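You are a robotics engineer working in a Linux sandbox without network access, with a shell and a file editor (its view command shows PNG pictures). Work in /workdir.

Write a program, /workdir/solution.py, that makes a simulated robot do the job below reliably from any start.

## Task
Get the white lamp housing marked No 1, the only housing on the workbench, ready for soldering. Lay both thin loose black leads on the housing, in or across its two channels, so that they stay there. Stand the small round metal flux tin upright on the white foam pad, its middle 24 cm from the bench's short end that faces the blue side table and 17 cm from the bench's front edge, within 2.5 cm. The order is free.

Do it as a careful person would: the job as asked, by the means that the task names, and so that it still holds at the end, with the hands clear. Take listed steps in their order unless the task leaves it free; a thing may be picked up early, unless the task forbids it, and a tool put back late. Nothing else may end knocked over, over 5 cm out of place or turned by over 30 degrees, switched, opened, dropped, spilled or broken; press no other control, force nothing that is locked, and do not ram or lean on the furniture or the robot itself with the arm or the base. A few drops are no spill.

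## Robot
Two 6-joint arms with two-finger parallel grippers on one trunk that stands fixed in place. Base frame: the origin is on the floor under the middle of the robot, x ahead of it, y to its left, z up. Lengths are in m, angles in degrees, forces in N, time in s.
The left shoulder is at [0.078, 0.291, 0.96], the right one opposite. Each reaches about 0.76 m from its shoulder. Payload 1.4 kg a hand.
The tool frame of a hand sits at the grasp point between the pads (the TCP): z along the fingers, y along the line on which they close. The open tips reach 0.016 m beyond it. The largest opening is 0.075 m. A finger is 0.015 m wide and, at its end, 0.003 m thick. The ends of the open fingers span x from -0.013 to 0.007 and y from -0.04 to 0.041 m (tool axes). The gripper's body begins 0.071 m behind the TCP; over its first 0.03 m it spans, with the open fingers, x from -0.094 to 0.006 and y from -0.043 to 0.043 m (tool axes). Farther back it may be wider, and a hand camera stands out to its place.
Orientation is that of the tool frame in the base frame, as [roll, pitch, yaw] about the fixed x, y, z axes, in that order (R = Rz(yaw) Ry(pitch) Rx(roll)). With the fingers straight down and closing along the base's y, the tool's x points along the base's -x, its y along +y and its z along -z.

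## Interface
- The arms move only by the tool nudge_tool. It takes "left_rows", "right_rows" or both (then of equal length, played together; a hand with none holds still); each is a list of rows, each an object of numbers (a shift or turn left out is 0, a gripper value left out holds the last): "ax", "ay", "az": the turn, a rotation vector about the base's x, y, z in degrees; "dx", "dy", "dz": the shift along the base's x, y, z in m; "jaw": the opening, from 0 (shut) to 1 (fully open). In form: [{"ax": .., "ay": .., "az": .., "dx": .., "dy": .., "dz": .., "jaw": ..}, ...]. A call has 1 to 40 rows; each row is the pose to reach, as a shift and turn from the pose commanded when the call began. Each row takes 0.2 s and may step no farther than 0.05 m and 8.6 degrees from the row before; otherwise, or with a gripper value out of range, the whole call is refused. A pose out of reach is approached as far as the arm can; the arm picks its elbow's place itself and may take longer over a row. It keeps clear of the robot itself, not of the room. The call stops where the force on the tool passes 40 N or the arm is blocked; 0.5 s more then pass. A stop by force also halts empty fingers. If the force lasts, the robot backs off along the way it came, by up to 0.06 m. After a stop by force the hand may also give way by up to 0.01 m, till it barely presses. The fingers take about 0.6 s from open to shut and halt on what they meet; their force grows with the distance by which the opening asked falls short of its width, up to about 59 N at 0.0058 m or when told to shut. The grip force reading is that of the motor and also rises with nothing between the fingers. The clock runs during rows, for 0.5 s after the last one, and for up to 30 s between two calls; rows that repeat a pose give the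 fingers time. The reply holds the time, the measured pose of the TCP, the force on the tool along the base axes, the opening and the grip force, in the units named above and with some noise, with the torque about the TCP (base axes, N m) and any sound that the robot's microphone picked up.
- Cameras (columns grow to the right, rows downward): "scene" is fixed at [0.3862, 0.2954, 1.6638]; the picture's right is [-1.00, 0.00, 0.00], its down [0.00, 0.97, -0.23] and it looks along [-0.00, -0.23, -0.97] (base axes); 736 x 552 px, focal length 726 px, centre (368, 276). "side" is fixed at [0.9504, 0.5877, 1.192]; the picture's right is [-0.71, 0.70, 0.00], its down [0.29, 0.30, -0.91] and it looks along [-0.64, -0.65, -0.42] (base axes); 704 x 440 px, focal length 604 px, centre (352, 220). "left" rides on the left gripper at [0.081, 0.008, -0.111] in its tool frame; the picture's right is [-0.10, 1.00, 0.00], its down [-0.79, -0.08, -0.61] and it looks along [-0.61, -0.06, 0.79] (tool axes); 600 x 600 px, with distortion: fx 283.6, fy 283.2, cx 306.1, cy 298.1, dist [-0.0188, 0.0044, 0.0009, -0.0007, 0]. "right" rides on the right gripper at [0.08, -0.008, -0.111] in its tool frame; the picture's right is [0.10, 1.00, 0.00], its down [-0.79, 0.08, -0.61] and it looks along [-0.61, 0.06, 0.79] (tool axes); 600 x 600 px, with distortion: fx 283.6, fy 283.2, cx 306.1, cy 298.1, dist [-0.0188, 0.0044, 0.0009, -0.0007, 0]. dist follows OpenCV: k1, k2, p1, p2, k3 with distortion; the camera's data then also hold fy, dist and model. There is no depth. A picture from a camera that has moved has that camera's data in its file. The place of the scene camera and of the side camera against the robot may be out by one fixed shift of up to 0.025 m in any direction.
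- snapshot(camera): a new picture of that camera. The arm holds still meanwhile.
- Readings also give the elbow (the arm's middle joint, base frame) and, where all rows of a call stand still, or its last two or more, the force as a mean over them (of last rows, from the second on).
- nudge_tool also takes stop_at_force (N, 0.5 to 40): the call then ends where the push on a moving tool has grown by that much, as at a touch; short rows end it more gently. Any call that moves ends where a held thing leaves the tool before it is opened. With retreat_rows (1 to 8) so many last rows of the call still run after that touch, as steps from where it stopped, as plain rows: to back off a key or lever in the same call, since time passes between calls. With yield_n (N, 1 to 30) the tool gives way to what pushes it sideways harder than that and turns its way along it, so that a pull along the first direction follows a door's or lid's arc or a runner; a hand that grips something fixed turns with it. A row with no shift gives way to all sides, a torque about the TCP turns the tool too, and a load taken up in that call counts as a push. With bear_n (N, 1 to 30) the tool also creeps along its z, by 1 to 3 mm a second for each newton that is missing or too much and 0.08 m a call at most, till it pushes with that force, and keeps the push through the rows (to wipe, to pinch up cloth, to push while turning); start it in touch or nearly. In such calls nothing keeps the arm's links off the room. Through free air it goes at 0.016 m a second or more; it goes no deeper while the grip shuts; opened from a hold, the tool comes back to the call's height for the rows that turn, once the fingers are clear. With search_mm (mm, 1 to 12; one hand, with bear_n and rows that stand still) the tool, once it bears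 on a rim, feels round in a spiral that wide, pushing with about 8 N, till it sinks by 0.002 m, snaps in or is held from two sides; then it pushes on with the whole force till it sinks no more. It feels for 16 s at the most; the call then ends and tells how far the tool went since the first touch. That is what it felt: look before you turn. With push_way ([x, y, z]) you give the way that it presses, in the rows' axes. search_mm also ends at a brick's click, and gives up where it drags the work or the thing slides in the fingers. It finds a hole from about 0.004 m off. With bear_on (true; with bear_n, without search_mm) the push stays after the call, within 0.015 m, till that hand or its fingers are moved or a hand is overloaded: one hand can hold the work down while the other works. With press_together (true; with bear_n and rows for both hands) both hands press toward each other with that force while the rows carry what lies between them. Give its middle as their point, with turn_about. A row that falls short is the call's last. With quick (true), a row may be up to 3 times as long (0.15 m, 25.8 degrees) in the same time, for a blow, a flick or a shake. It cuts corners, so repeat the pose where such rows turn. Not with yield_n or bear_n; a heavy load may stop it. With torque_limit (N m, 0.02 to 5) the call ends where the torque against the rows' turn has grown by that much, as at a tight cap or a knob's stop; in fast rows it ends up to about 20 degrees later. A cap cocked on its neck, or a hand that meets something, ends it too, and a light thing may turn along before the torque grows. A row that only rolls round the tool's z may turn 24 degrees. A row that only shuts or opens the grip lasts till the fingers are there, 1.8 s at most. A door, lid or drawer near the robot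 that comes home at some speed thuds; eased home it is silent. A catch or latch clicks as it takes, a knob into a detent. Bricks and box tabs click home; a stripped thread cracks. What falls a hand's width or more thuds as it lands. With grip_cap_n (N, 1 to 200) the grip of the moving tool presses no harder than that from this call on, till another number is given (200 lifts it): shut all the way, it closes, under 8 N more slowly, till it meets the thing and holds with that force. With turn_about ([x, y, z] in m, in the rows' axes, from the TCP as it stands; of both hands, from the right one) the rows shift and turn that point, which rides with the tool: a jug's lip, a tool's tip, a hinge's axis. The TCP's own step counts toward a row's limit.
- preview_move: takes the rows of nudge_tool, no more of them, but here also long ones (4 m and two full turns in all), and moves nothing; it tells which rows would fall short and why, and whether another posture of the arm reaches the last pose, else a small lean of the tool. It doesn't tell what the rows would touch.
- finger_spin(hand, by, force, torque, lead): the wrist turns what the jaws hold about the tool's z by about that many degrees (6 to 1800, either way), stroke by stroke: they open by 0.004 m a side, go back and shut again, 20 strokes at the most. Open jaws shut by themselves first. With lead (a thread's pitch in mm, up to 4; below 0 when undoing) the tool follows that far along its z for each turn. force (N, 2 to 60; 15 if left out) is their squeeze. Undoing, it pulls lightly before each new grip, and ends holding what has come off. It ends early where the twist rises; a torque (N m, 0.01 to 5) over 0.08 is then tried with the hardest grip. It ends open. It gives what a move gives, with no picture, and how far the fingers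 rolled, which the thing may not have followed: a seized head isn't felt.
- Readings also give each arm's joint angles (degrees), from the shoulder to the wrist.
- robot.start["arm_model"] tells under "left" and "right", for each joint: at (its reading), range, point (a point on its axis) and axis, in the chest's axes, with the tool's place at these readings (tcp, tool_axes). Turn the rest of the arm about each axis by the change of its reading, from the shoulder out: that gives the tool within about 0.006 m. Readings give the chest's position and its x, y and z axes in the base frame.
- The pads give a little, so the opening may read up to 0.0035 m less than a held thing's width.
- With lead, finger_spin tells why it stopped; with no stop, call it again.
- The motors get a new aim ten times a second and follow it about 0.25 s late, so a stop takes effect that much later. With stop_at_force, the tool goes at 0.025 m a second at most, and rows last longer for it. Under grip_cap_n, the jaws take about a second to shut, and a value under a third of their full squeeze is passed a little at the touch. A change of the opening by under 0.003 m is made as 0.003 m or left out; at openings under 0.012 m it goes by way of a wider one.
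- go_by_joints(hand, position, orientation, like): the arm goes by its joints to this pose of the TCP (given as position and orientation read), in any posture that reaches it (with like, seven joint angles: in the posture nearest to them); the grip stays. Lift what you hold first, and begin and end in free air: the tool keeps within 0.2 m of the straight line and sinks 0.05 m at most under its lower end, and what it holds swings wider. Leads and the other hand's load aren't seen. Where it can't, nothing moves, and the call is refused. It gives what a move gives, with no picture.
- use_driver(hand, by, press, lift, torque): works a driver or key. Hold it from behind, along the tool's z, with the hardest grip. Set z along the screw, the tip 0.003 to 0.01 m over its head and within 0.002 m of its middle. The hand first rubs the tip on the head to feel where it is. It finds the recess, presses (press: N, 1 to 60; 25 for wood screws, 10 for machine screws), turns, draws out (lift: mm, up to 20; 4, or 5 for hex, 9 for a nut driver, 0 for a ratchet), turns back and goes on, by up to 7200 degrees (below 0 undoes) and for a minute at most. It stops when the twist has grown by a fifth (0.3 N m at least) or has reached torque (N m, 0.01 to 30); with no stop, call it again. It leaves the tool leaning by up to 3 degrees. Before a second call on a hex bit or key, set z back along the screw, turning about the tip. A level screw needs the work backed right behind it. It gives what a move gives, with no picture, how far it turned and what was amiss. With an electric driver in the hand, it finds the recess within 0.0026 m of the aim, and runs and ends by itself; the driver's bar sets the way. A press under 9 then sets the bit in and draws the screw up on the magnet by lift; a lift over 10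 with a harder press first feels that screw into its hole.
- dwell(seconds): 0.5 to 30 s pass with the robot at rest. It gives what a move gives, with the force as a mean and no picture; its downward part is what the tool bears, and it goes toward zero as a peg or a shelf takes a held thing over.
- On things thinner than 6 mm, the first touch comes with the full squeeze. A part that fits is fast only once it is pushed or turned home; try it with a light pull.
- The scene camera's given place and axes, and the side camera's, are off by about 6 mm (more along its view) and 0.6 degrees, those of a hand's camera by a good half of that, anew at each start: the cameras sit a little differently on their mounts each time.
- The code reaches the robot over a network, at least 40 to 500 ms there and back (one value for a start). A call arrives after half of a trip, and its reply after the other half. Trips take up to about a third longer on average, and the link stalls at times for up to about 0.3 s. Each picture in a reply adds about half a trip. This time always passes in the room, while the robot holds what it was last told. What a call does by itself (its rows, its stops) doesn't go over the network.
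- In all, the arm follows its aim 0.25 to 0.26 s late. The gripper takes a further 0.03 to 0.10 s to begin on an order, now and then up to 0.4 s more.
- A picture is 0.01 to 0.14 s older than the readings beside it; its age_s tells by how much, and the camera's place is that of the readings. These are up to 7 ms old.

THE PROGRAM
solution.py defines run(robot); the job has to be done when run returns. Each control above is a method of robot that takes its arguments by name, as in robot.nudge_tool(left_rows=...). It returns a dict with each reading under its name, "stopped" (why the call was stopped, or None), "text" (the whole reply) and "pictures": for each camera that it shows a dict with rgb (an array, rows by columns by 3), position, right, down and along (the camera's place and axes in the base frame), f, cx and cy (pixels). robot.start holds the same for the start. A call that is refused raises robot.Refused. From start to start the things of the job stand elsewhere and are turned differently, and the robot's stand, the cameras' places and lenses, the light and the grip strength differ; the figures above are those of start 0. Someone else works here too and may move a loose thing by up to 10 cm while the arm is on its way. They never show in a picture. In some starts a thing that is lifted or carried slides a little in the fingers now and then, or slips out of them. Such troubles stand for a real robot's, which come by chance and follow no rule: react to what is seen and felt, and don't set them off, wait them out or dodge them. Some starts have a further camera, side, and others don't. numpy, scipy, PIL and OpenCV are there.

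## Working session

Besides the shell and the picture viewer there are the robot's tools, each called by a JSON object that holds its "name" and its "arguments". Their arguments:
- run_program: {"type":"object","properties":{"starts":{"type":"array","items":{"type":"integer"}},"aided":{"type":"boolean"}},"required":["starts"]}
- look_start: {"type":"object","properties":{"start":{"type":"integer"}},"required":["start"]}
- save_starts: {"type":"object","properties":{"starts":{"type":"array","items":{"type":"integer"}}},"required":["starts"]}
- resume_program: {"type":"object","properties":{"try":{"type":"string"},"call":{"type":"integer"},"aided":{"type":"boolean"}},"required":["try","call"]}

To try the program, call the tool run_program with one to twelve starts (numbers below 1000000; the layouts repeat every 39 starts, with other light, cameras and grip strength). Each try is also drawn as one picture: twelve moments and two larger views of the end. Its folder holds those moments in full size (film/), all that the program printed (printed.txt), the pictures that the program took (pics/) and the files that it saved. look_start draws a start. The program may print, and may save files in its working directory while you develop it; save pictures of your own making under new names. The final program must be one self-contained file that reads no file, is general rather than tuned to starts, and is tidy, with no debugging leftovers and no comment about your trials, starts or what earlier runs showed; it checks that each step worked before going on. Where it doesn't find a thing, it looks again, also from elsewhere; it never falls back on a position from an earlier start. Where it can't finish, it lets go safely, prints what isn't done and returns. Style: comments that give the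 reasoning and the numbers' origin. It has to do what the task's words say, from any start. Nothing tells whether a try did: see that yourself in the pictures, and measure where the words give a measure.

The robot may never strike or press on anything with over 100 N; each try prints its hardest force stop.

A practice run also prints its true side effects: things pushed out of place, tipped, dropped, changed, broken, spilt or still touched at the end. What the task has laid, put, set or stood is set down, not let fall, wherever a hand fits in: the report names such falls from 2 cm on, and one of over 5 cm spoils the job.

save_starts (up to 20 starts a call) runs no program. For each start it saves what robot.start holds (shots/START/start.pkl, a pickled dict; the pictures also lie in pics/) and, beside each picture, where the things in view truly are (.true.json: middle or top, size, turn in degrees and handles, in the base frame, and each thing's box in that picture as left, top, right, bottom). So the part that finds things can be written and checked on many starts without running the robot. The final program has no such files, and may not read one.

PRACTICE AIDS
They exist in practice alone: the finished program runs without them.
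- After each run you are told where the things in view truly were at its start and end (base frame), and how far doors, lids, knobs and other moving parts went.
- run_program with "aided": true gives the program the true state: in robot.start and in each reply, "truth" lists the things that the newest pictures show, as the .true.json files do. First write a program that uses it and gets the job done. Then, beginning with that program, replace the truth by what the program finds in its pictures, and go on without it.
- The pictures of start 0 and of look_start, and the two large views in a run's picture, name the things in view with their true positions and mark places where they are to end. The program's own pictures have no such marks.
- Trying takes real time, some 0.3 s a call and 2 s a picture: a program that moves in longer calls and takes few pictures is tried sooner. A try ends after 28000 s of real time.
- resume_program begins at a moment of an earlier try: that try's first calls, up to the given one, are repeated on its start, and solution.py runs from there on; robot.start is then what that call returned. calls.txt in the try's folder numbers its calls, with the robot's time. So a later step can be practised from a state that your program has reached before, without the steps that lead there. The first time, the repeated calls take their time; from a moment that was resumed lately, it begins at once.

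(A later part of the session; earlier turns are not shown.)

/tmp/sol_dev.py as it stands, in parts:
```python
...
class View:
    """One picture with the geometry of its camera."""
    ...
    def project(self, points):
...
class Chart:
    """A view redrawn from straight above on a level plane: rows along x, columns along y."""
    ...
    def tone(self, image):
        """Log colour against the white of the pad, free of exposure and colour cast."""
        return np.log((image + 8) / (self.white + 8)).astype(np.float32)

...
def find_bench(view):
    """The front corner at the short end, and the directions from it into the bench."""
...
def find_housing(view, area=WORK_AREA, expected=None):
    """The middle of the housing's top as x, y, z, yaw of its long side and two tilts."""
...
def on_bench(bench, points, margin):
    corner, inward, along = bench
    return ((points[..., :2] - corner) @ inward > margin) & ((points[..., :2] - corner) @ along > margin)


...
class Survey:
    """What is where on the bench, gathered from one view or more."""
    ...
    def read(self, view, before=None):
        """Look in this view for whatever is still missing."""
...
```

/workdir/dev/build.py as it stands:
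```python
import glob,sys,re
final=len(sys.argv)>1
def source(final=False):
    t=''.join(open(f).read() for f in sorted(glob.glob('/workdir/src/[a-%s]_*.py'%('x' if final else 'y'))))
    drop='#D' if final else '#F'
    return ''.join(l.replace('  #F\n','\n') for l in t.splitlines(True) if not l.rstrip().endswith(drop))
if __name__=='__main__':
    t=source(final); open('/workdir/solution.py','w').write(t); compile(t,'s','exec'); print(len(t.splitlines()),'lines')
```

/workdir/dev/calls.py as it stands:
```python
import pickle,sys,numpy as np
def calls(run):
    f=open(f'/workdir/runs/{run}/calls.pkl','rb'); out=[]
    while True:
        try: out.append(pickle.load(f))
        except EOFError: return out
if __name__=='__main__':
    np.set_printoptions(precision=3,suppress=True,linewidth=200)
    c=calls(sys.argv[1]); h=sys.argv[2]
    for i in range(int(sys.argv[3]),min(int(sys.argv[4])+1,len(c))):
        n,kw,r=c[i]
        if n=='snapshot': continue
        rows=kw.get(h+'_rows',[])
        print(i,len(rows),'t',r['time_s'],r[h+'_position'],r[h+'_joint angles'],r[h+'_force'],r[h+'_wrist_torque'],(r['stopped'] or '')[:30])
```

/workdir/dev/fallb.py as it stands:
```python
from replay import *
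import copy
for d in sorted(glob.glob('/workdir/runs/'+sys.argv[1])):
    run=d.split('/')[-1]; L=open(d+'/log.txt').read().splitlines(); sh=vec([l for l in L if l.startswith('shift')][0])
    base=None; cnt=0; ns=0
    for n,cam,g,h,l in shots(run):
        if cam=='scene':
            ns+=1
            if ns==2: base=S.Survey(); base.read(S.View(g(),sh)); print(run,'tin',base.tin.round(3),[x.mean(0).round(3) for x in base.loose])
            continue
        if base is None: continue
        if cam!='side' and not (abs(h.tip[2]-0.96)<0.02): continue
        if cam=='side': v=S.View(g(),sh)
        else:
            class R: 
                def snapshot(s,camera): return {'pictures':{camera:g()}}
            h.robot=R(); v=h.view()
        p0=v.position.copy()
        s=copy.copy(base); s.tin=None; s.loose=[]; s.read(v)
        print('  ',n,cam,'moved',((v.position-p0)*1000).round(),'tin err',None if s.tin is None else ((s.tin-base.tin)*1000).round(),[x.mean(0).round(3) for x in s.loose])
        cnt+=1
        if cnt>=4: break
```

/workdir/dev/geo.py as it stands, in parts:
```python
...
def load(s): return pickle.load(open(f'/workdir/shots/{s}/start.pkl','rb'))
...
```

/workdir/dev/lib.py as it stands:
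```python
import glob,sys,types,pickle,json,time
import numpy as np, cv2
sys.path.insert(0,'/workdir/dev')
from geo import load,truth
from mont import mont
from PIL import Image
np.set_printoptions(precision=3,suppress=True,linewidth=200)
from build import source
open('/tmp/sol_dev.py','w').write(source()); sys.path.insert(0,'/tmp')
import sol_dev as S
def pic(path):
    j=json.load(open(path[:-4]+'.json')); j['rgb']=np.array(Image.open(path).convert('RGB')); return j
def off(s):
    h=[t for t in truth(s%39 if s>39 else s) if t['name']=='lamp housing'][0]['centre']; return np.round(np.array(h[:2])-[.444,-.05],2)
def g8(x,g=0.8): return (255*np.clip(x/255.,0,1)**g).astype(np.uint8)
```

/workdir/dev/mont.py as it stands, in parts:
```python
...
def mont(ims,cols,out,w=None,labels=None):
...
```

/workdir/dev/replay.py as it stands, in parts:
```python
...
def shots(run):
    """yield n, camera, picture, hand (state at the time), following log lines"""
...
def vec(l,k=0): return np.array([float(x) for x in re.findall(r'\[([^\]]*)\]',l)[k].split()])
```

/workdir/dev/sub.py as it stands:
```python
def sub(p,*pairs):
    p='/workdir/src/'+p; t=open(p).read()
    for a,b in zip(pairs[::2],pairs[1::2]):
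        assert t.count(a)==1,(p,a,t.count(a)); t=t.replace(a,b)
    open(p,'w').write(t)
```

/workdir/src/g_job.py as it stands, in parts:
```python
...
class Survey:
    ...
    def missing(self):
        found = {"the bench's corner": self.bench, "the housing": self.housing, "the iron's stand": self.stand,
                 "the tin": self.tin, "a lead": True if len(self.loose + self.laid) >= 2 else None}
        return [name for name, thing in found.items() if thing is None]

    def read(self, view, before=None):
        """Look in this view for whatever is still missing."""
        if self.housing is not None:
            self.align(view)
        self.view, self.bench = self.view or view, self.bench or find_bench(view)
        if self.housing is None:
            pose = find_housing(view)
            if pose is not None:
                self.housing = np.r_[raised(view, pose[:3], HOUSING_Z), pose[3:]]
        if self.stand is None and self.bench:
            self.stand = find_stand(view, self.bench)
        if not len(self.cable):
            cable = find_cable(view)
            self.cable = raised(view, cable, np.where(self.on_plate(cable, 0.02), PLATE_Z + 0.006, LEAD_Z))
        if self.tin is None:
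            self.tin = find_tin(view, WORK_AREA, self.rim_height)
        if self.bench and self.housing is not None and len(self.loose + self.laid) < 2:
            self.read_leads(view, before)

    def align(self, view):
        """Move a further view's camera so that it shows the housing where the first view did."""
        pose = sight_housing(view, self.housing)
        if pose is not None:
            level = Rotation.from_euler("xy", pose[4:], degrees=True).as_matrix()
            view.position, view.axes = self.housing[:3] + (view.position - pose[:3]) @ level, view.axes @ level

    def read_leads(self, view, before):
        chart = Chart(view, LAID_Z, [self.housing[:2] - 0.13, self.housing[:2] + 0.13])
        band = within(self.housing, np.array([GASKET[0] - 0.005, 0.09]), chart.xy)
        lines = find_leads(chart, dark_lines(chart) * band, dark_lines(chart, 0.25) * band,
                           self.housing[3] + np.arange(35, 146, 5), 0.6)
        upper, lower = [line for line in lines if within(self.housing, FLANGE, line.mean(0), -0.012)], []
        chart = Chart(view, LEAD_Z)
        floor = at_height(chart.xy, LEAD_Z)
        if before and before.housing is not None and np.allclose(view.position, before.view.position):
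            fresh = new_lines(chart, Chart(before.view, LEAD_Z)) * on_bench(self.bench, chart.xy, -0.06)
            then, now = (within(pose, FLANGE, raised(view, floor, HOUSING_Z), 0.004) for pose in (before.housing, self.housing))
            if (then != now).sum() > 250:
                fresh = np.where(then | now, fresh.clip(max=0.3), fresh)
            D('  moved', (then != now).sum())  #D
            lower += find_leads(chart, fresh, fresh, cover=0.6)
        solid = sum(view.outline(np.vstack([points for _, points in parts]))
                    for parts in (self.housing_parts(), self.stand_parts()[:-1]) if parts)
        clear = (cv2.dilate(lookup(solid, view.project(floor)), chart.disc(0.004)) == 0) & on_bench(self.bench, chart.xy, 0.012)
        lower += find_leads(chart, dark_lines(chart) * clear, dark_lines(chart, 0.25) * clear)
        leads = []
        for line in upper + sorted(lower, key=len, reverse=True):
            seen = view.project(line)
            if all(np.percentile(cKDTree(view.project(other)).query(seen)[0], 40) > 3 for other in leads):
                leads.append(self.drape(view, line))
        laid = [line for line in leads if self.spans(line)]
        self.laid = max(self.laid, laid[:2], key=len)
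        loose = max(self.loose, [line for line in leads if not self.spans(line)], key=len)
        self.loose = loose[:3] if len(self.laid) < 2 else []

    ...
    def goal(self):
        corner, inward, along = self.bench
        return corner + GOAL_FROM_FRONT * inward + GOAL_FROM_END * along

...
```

```bash
cd /workdir/dev; cat > fl.py <<'E'
from replay import *
ims=[]
for run,want in (('020_start201','scene'),('020_start202','scene'),('020_start200','side')):
    L=open(f'/workdir/runs/{run}/log.txt').read().splitlines(); sh=vec([l for l in L if l.startswith('shift')][0])
    g=[g for n,cam,g,h,l in shots(run) if cam==want][1 if want=='scene' else 0]
    v=S.View(g(),sh); s=S.Survey(); s.read(v)
    im=cv2.resize(g8(v.rgb,0.7),None,fx=2,fy=2,interpolation=cv2.INTER_CUBIC)
    for l in s.loose:
        for p in v.project(l[::3]): cv2.circle(im,tuple(np.int32(2*p+0.5)),2,(255,0,0),-1)
    ims.append(Image.fromarray(im))
mont(ims,2,'/workdir/view/a.png',w=900)
E
python3 fl.py
```

```text
(no output)
```

View /workdir/view/a.png

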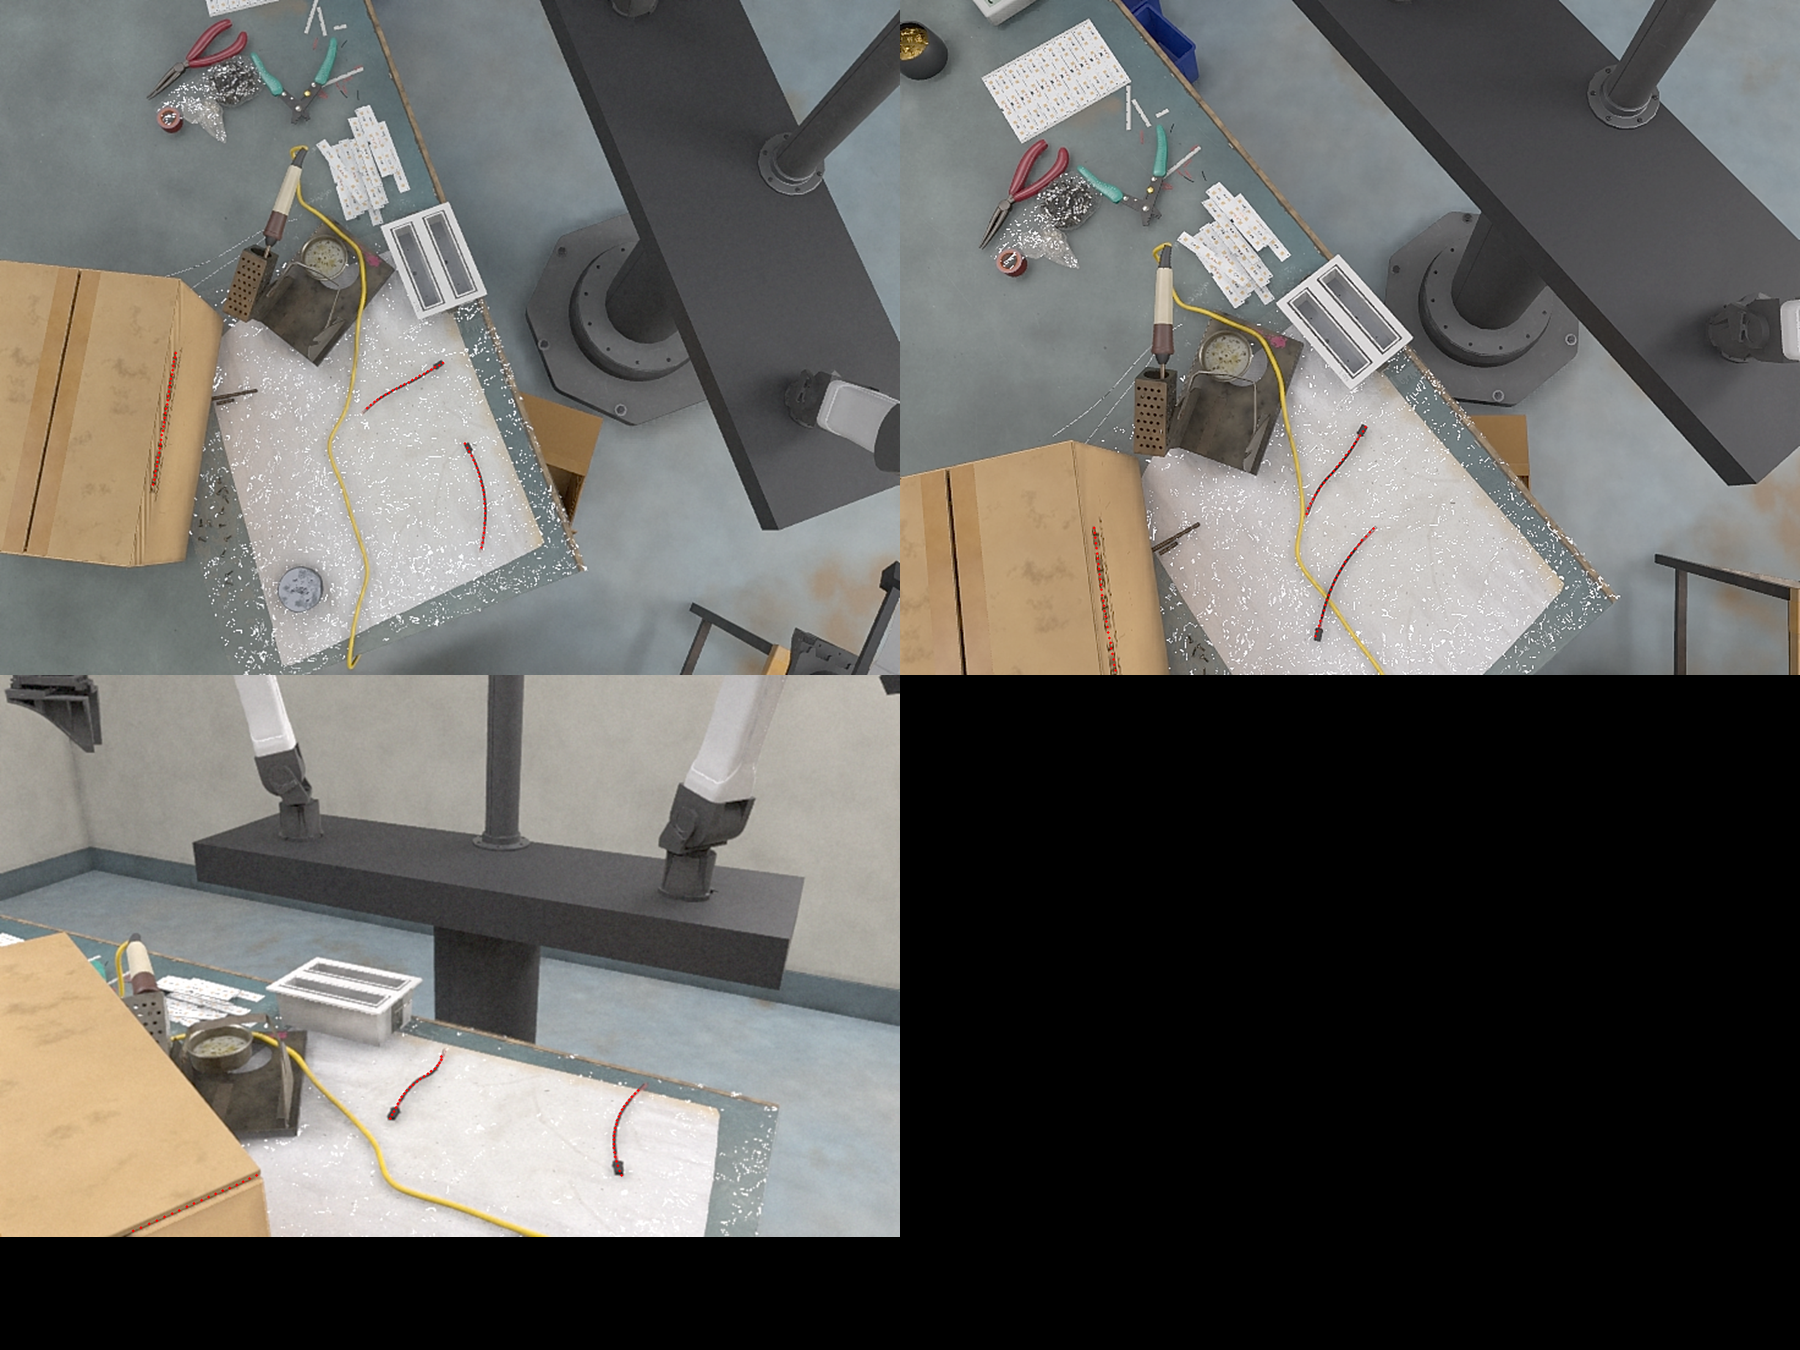

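```bash
cd /workdir/dev; ls ../shots | wc -l; cat > warm.py <<'E'
from replay import *
lo=[];hi=[]
for d in sorted(glob.glob('/workdir/runs/01[69]*')+glob.glob('/workdir/runs/020*')):
    run=d.split('/')[-1]
    L=open(d+'/log.txt').read().splitlines(); sh=vec([l for l in L if l.startswith('shift')][0])
    g=[g for n,cam,g,h,l in shots(run) if cam=='scene'][1]
    v=S.View(g(),sh); ch=S.Chart(v,S.LEAD_Z); t=ch.tone(ch.matt); w=cv2.blur(t[...,0]-t[...,2],(25,25))
    b=S.find_bench(v); H=S.find_housing(v)
    rel=ch.xy-H[:2]
    pad=(rel[...,0]>-0.03)&(rel[...,0]<0.25)&(rel[...,1]>0.12)&(rel[...,1]<0.45)&ch.seen
    box=(np.abs(rel[...,0]-0.39)<0.015)&(np.abs(rel[...,1]-0.06)<0.05)&ch.seen
    print(run,'pad max %.2f'%w[pad].max(),'box min %.2f'%(w[box].min() if box.any() else 9))
E
python3 warm.py
```

```text
40
016_start100 pad max 0.30 box min 0.61
016_start101 pad max 0.24 box min 0.52
016_start102 pad max 0.36 box min 0.52
016_start103 pad max 0.26 box min 9.00
016_start104 pad max 0.25 box min 0.60
016_start105 pad max 0.26 box min 9.00
016_start106 pad max 0.29 box min 0.48
016_start107 pad max 0.31 box min 9.00
016_start108 pad max 0.31 box min 0.50
016_start109 pad max 0.27 box min 0.34
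016_start17 pad max 0.32 box min 0.60
016_start28 pad max 0.29 box min 0.34
019_start119 pad max 0.27 box min 0.52
019_start120 pad max 0.26 box min 0.56
019_start121 pad max 0.28 box min 0.55
019_start122 pad max 0.26 box min 9.00
019_start123 pad max 0.29 box min 9.00
019_start124 pad max 0.30 box min 9.00
019_start125 pad max 0.25 box min 0.62
019_start132 pad max 0.31 box min 0.54
019_start134 pad max 0.29 box min 0.53
019_start138 pad max 0.29 box min 0.51
019_start141 pad max 0.34 box min 0.58
019_start157 pad max 0.25 box min 0.34
020_start200 pad max 0.23 box min 0.55
020_start201 pad max 0.23 box min 0.55
020_start202 pad max 0.32 box min 0.56
020_start203 pad max 0.29 box min 0.60
```

```bash
cd /workdir; python3 - <<'E'
import sys; sys.path.insert(0,'dev')
from sub import sub
sub('g_job.py','''        if self.housing is not None:
            self.align(view)
''','''        if self.housing is not None and not self.align(view):
            return
''','''view.axes @ level

''','''view.axes @ level
        return pose is not None

''','''& on_bench(self.bench, chart.xy, 0.012)
''','''& on_bench(self.bench, chart.xy, 0.012)
        tone = chart.tone(chart.matt)
        clear &= cv2.blur(tone[..., 0] - tone[..., 2], (25, 25)) < 0.42
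''')
E
python3 dev/build.py; cd dev; python3 fallb.py '020*'; python3 resurvey.py '019*,018*'
```

```text
1325 lines
020_start200 tin [ 0.525 -0.057  0.795] [array([0.443, 0.333, 0.766]), array([0.463, 0.138, 0.766])]
   10 side moved [13. 11. -6.] tin err [ 2. -2.  0.] [array([0.447, 0.338, 0.766]), array([0.475, 0.139, 0.766])]
   39 side moved [12. 10. -7.] tin err [ 2. -2.  0.] [array([0.49 , 0.22 , 0.766]), array([0.472, 0.139, 0.766])]
   67 side moved [13. 11. -6.] tin err [ 2. -2.  0.] [array([0.489, 0.22 , 0.766]), array([0.481, 0.277, 0.766])]
   95 side moved [11. 10. -7.] tin err [ 2. -2.  0.] [array([0.514, 0.189, 0.766]), array([0.481, 0.277, 0.766])]
020_start201 tin [ 0.568 -0.135  0.795] [array([0.476, 0.238, 0.766]), array([0.524, 0.066, 0.766])]
   10 side moved [0. 0. 0.] tin err None []
   12 left moved [ -7. -13.   6.] tin err [-3. 15.  0.] [array([0.445, 0.232, 0.766]), array([0.504, 0.071, 0.766])]
   45 side moved [0. 0. 0.] tin err None []
   47 left moved [ -7. -14.   8.] tin err [-3. 15.  0.] [array([0.507, 0.152, 0.766]), array([0.503, 0.07 , 0.766])]
020_start202 tin [ 0.526 -0.066  0.795] [array([0.579, 0.229, 0.766]), array([0.504, 0.124, 0.766])]
   10 side moved [-14. -12.   4.] tin err [ 6. -0.  0.] [array([0.585, 0.234, 0.766])]
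   12 left moved [14. -2. -5.] tin err [-9. -2.  0.] [array([0.567, 0.212, 0.766]), array([0.498, 0.117, 0.766])]
   40 side moved [-7.  4. -5.] tin err [-0.  2.  0.] [array([0.579, 0.229, 0.766])]
   66 side moved [-13.  -4.   2.] tin err [4. 5. 0.] []
020_start203 tin [ 0.628 -0.111  0.795] [array([0.547, 0.144, 0.766]), array([0.551, 0.063, 0.766])]
   10 side moved [ 19. -38. -32.] tin err [-5. -2.  0.] [array([0.545, 0.134, 0.766]), array([0.549, 0.053, 0.766])]
   12 left moved [26.  3.  6.] tin err [-13.   1.   0.] [array([0.55 , 0.06 , 0.766]), array([0.541, 0.138, 0.766])]
   38 side moved [0. 0. 0.] tin err None []
   40 left moved [24.  3.  3.] tin err [-11.  -1.   0.] [array([0.551, 0.059, 0.766])]
018_start111 0+2(144,z0)(130,z0) 0+2(143,z0)(130,z0) 1+1(145,z0) 1+1(144,z0) 2+0 2+0 2+0 2+0 2+0 2+0 2+0 2+0 2.5s
018_start112 0+2(137,z0)(126,z0) 0+2(141,z0)(126,z0) 1+1(139,z0) 1+1(135,z0) 1+1(135,z0) 2+0 2+0 2+0 2+0 2+0 2.3s
018_start113 0+2(138,z0)(124,z0) 0+2(142,z0)(124,z0) 1+1(124,z0) 2+0 2+0 2+0 2.8s
018_start114 0+2(140,z0)(128,z0) 0+2(140,z0)(118,z49) 2+0 2+0 2+0 2.8s
018_start115 0+2(140,z0)(126,z0) 1+1(126,z0) 2+0 2+0 2+0 2.7s
018_start116 0+2(139,z0)(126,z0) 0+2(139,z0)(101,z49) 0+1(139,z0) 0+1(139,z0) 0+1(139,z0) 0+1(141,z0) 0+1(139,z0) 0+1(139,z0) 1+0 1+0 1+0 1+0 1+0 1+0 1+0 1+0 1+0 2.4s
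018_start117 0+2(138,z0)(126,z0) 1+1(126,z0) 2+0 2+0 2+0 2.5s
018_start118 0+2(140,z0)(126,z0) 1+1(140,z0) 2+0 2+0 2+0 2+0 2+0 2+0 2+0 2+0 2.6s
019_start119 0+2(141,z0)(126,z0) 0+2(141,z0)(126,z0) 1+1(126,z0) 2+0 2+0 2+0 2+0 2+0 2.9s
019_start120 0+2(139,z0)(130,z0) 1+1(130,z0) 2+0 2+0 2.6s
019_start121 0+2(137,z0)(129,z0) 1+1(129,z0) 2+0 2+0 2.7s
019_start122 0+2(138,z0)(126,z0) 1+1(126,z0) 2+0 2+0 2.9s
019_start123 0+2(142,z0)(130,z0) 1+1(130,z0) 2+0 2+0 3.2s
019_start124 0+2(141,z0)(128,z0) 1+1(141,z0) 2+0 2+0 2.6s
019_start125 0+2(140,z0)(124,z0) 1+1(124,z0) 2+0 2+0 2+0 3.0s
019_start132 0+3(142,z0)(130,z0)(116,z0) 1+2(142,z0)(116,z0) 2+0 2+0 2+0 4.8s
019_start134 0+2(145,z0)(131,z0) 1+1(145,z0) 2+0 1+1(87,z49) 2+0 4.0s
019_start138 0+2(143,z0)(130,z0) 1+1(122,z0) 2+0 2+0 4.1s
019_start141 0+2(143,z0)(130,z0) 1+1(143,z0) 2+0 2+0 2+0 3.8s
019_start157 0+2(139,z0)(128,z0) 1+1(138,z0) 2+0 2+0 4.0s
```

```bash
cd /workdir/dev; sed -i "s/for run,want in .*/for run,want in (('019_start132','scene'),):/" fl.py; sed -i "s/mont(ims,2,\(.*\),w=900/mont(ims,1,\1,w=1100/" fl.py; python3 fl.py
```

```text
(no output)
```

View /workdir/view/a.png

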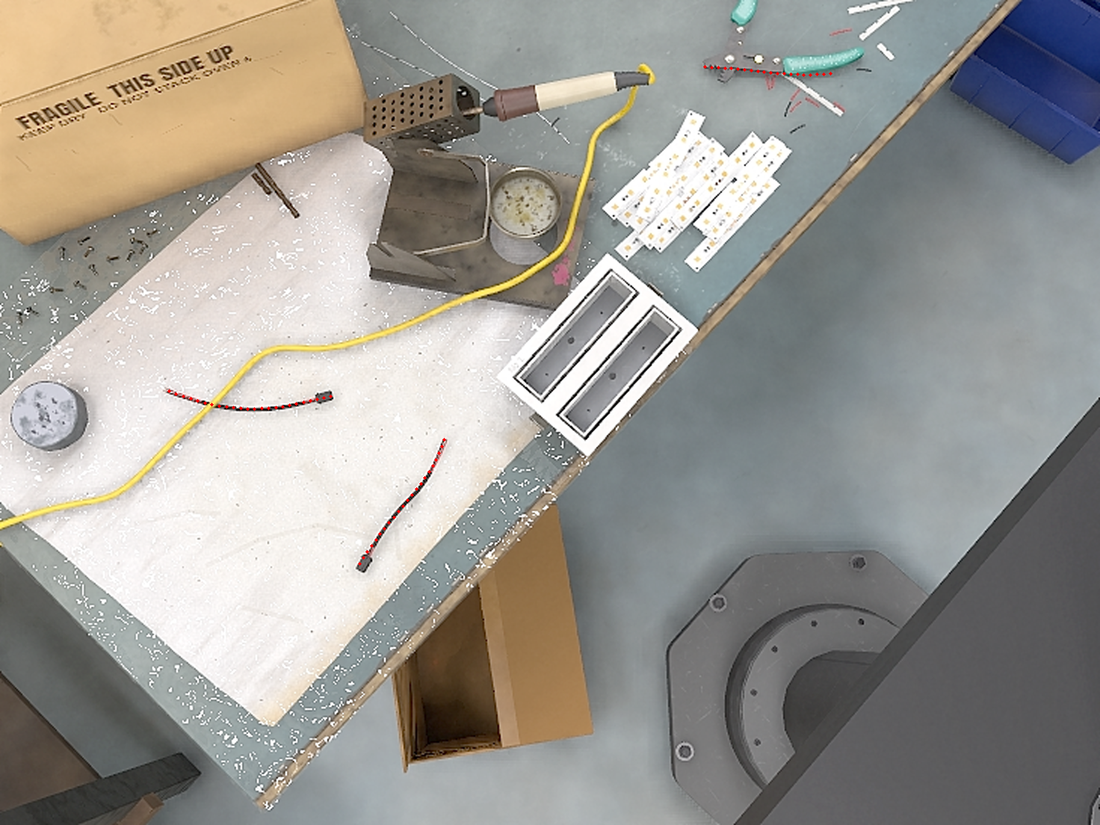

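```bash
cd /workdir; python3 - <<'E'
import sys; sys.path.insert(0,'dev')
from sub import sub
sub('g_job.py','''        clear &= cv2.blur(tone[..., 0] - tone[..., 2], (25, 25)) < 0.42
''','''        clear &= cv2.blur(tone[..., 0] - tone[..., 2], (25, 25)) < 0.42
        clear &= np.linalg.norm(chart.xy - self.goal(), axis=-1) < 0.36
''')
E
python3 dev/build.py; cd dev; python3 resurvey.py '019_start132,016*'; cat > allshots.py <<'E'
from lib import *
for d in sorted(glob.glob('/workdir/shots/*/start.pkl'),key=lambda f:int(f.split('/')[-2])):
    st=pickle.load(open(d,'rb')); v=S.View(st['pictures']['scene']); s=S.Survey(); s.read(v)
    print(d.split('/')[-2],s.missing(),len(s.laid),['%.0f far%.0f'%(1000*np.linalg.norm(l[-1]-l[0]),1000*np.linalg.norm(l[:,:2]-s.goal(),axis=1).max()) for l in s.loose],flush=True)
E
python3 allshots.py
```

```text
1326 lines
016_start100 0+2(140,z0)(128,z0) 1+1(128,z0) 2+0 2+0 2+0 2.6s
016_start101 0+2(141,z0)(116,z0) 1+1(141,z0) 2+0 2+0 2+0 3.0s
016_start102 0+2(140,z0)(126,z0) 1+1(140,z0) 2+0 2+0 2+0 2.7s
016_start103 0+2(140,z0)(128,z0) 1+1(128,z0) 2+0 2+0 2.6s
016_start104 0+2(138,z0)(128,z0) 0+2(146,z0)(128,z0) 1+1(116,z0) 2+0 2+0 2.6s
016_start105 0+2(137,z0)(124,z0) 1+1(139,z0) 1+1(114,z0) 1+1(107,z49) 1+1(107,z49) 2.5s
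016_start106 0+2(141,z0)(128,z0) 1+1(141,z0) 2+0 2+0 2.7s
016_start107 0+2(140,z0)(128,z0) 1+1(128,z0) 2+0 2+0 3.0s
016_start108 0+2(143,z0)(128,z0) 1+1(128,z0) 2+0 2+0 2.9s
016_start109 0+2(142,z0)(130,z0) 1+1(142,z0) 2+0 2+0 2.8s
016_start17 0+2(142,z0)(128,z0) 1+1(142,z0) 2+0 2+0 2.7s
016_start28 0+2(143,z0)(128,z0) 1+1(143,z0) 1+1(143,z0) 1+1(141,z0) 2+0 2+0 2.4s
019_start132 0+2(142,z0)(130,z0) 1+1(142,z0) 2+0 2+0 2+0 2.8s
0 [] 0 ['140 far98', '126 far83']
1 [] 0 ['141 far152', '126 far113']
2 [] 0 ['140 far144', '128 far101']
3 [] 0 ['139 far133', '126 far134']
4 [] 0 ['139 far138', '129 far125']
5 [] 0 ['139 far180', '126 far135']
6 [] 0 ['161 far141', '143 far175']
7 [] 0 ['137 far145', '128 far122']
8 [] 0 ['138 far129', '126 far145']
9 [] 0 ['142 far106', '130 far112']
10 [] 0 ['139 far156', '128 far122']
11 [] 0 ['140 far131', '126 far140']
12 [] 0 ['140 far102', '128 far115']
13 ['the housing', 'a lead'] 0 []
14 [] 0 ['138 far176', '106 far75']
15 [] 0 ['139 far143', '124 far108']
16 [] 0 ['144 far145', '128 far141']
17 [] 0 ['140 far126', '128 far87']
18 [] 0 ['143 far115', '132 far100']
19 ["the iron's stand"] 0 ['141 far85', '126 far146']
20 [] 0 ['140 far102', '128 far76']
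21 ['a lead'] 0 ['126 far117']
22 [] 0 ['142 far190', '128 far114']
23 [] 0 ['137 far122', '123 far154']
24 [] 0 ['130 far94', '124 far167']
25 [] 0 ['147 far116', '136 far89']
26 [] 0 ['144 far161', '128 far114']
27 [] 0 ['138 far131', '126 far129']
28 [] 0 ['143 far141', '128 far104']
29 [] 0 ['134 far126', '124 far131']
30 [] 0 ['139 far112', '128 far111']
31 [] 0 ['141 far142', '128 far132']
32 [] 0 ['142 far98', '126 far139']
33 [] 0 ['138 far139', '126 far139']
34 [] 0 ['139 far100', '126 far142']
35 [] 0 ['140 far149', '126 far103']
36 [] 0 ['140 far128', '128 far95']
37 [] 0 ['140 far140', '129 far129']
38 [] 0 ['143 far107', '126 far141']
39 [] 0 ['140 far98', '128 far85']
```

```bash
cd /workdir; sed -i 's/axis=-1) < 0.36/axis=-1) < 0.32/' src/g_job.py; python3 dev/build.py; cd dev; python3 resurvey.py '016_start105' 1,2,3,4
```

```text
1326 lines
016_start105 0+2(137,z0)(124,z0) 1+1(139,z0) 1+1(114,z0) 1+1(107,z49) 1+1(107,z49) 2.6s
```

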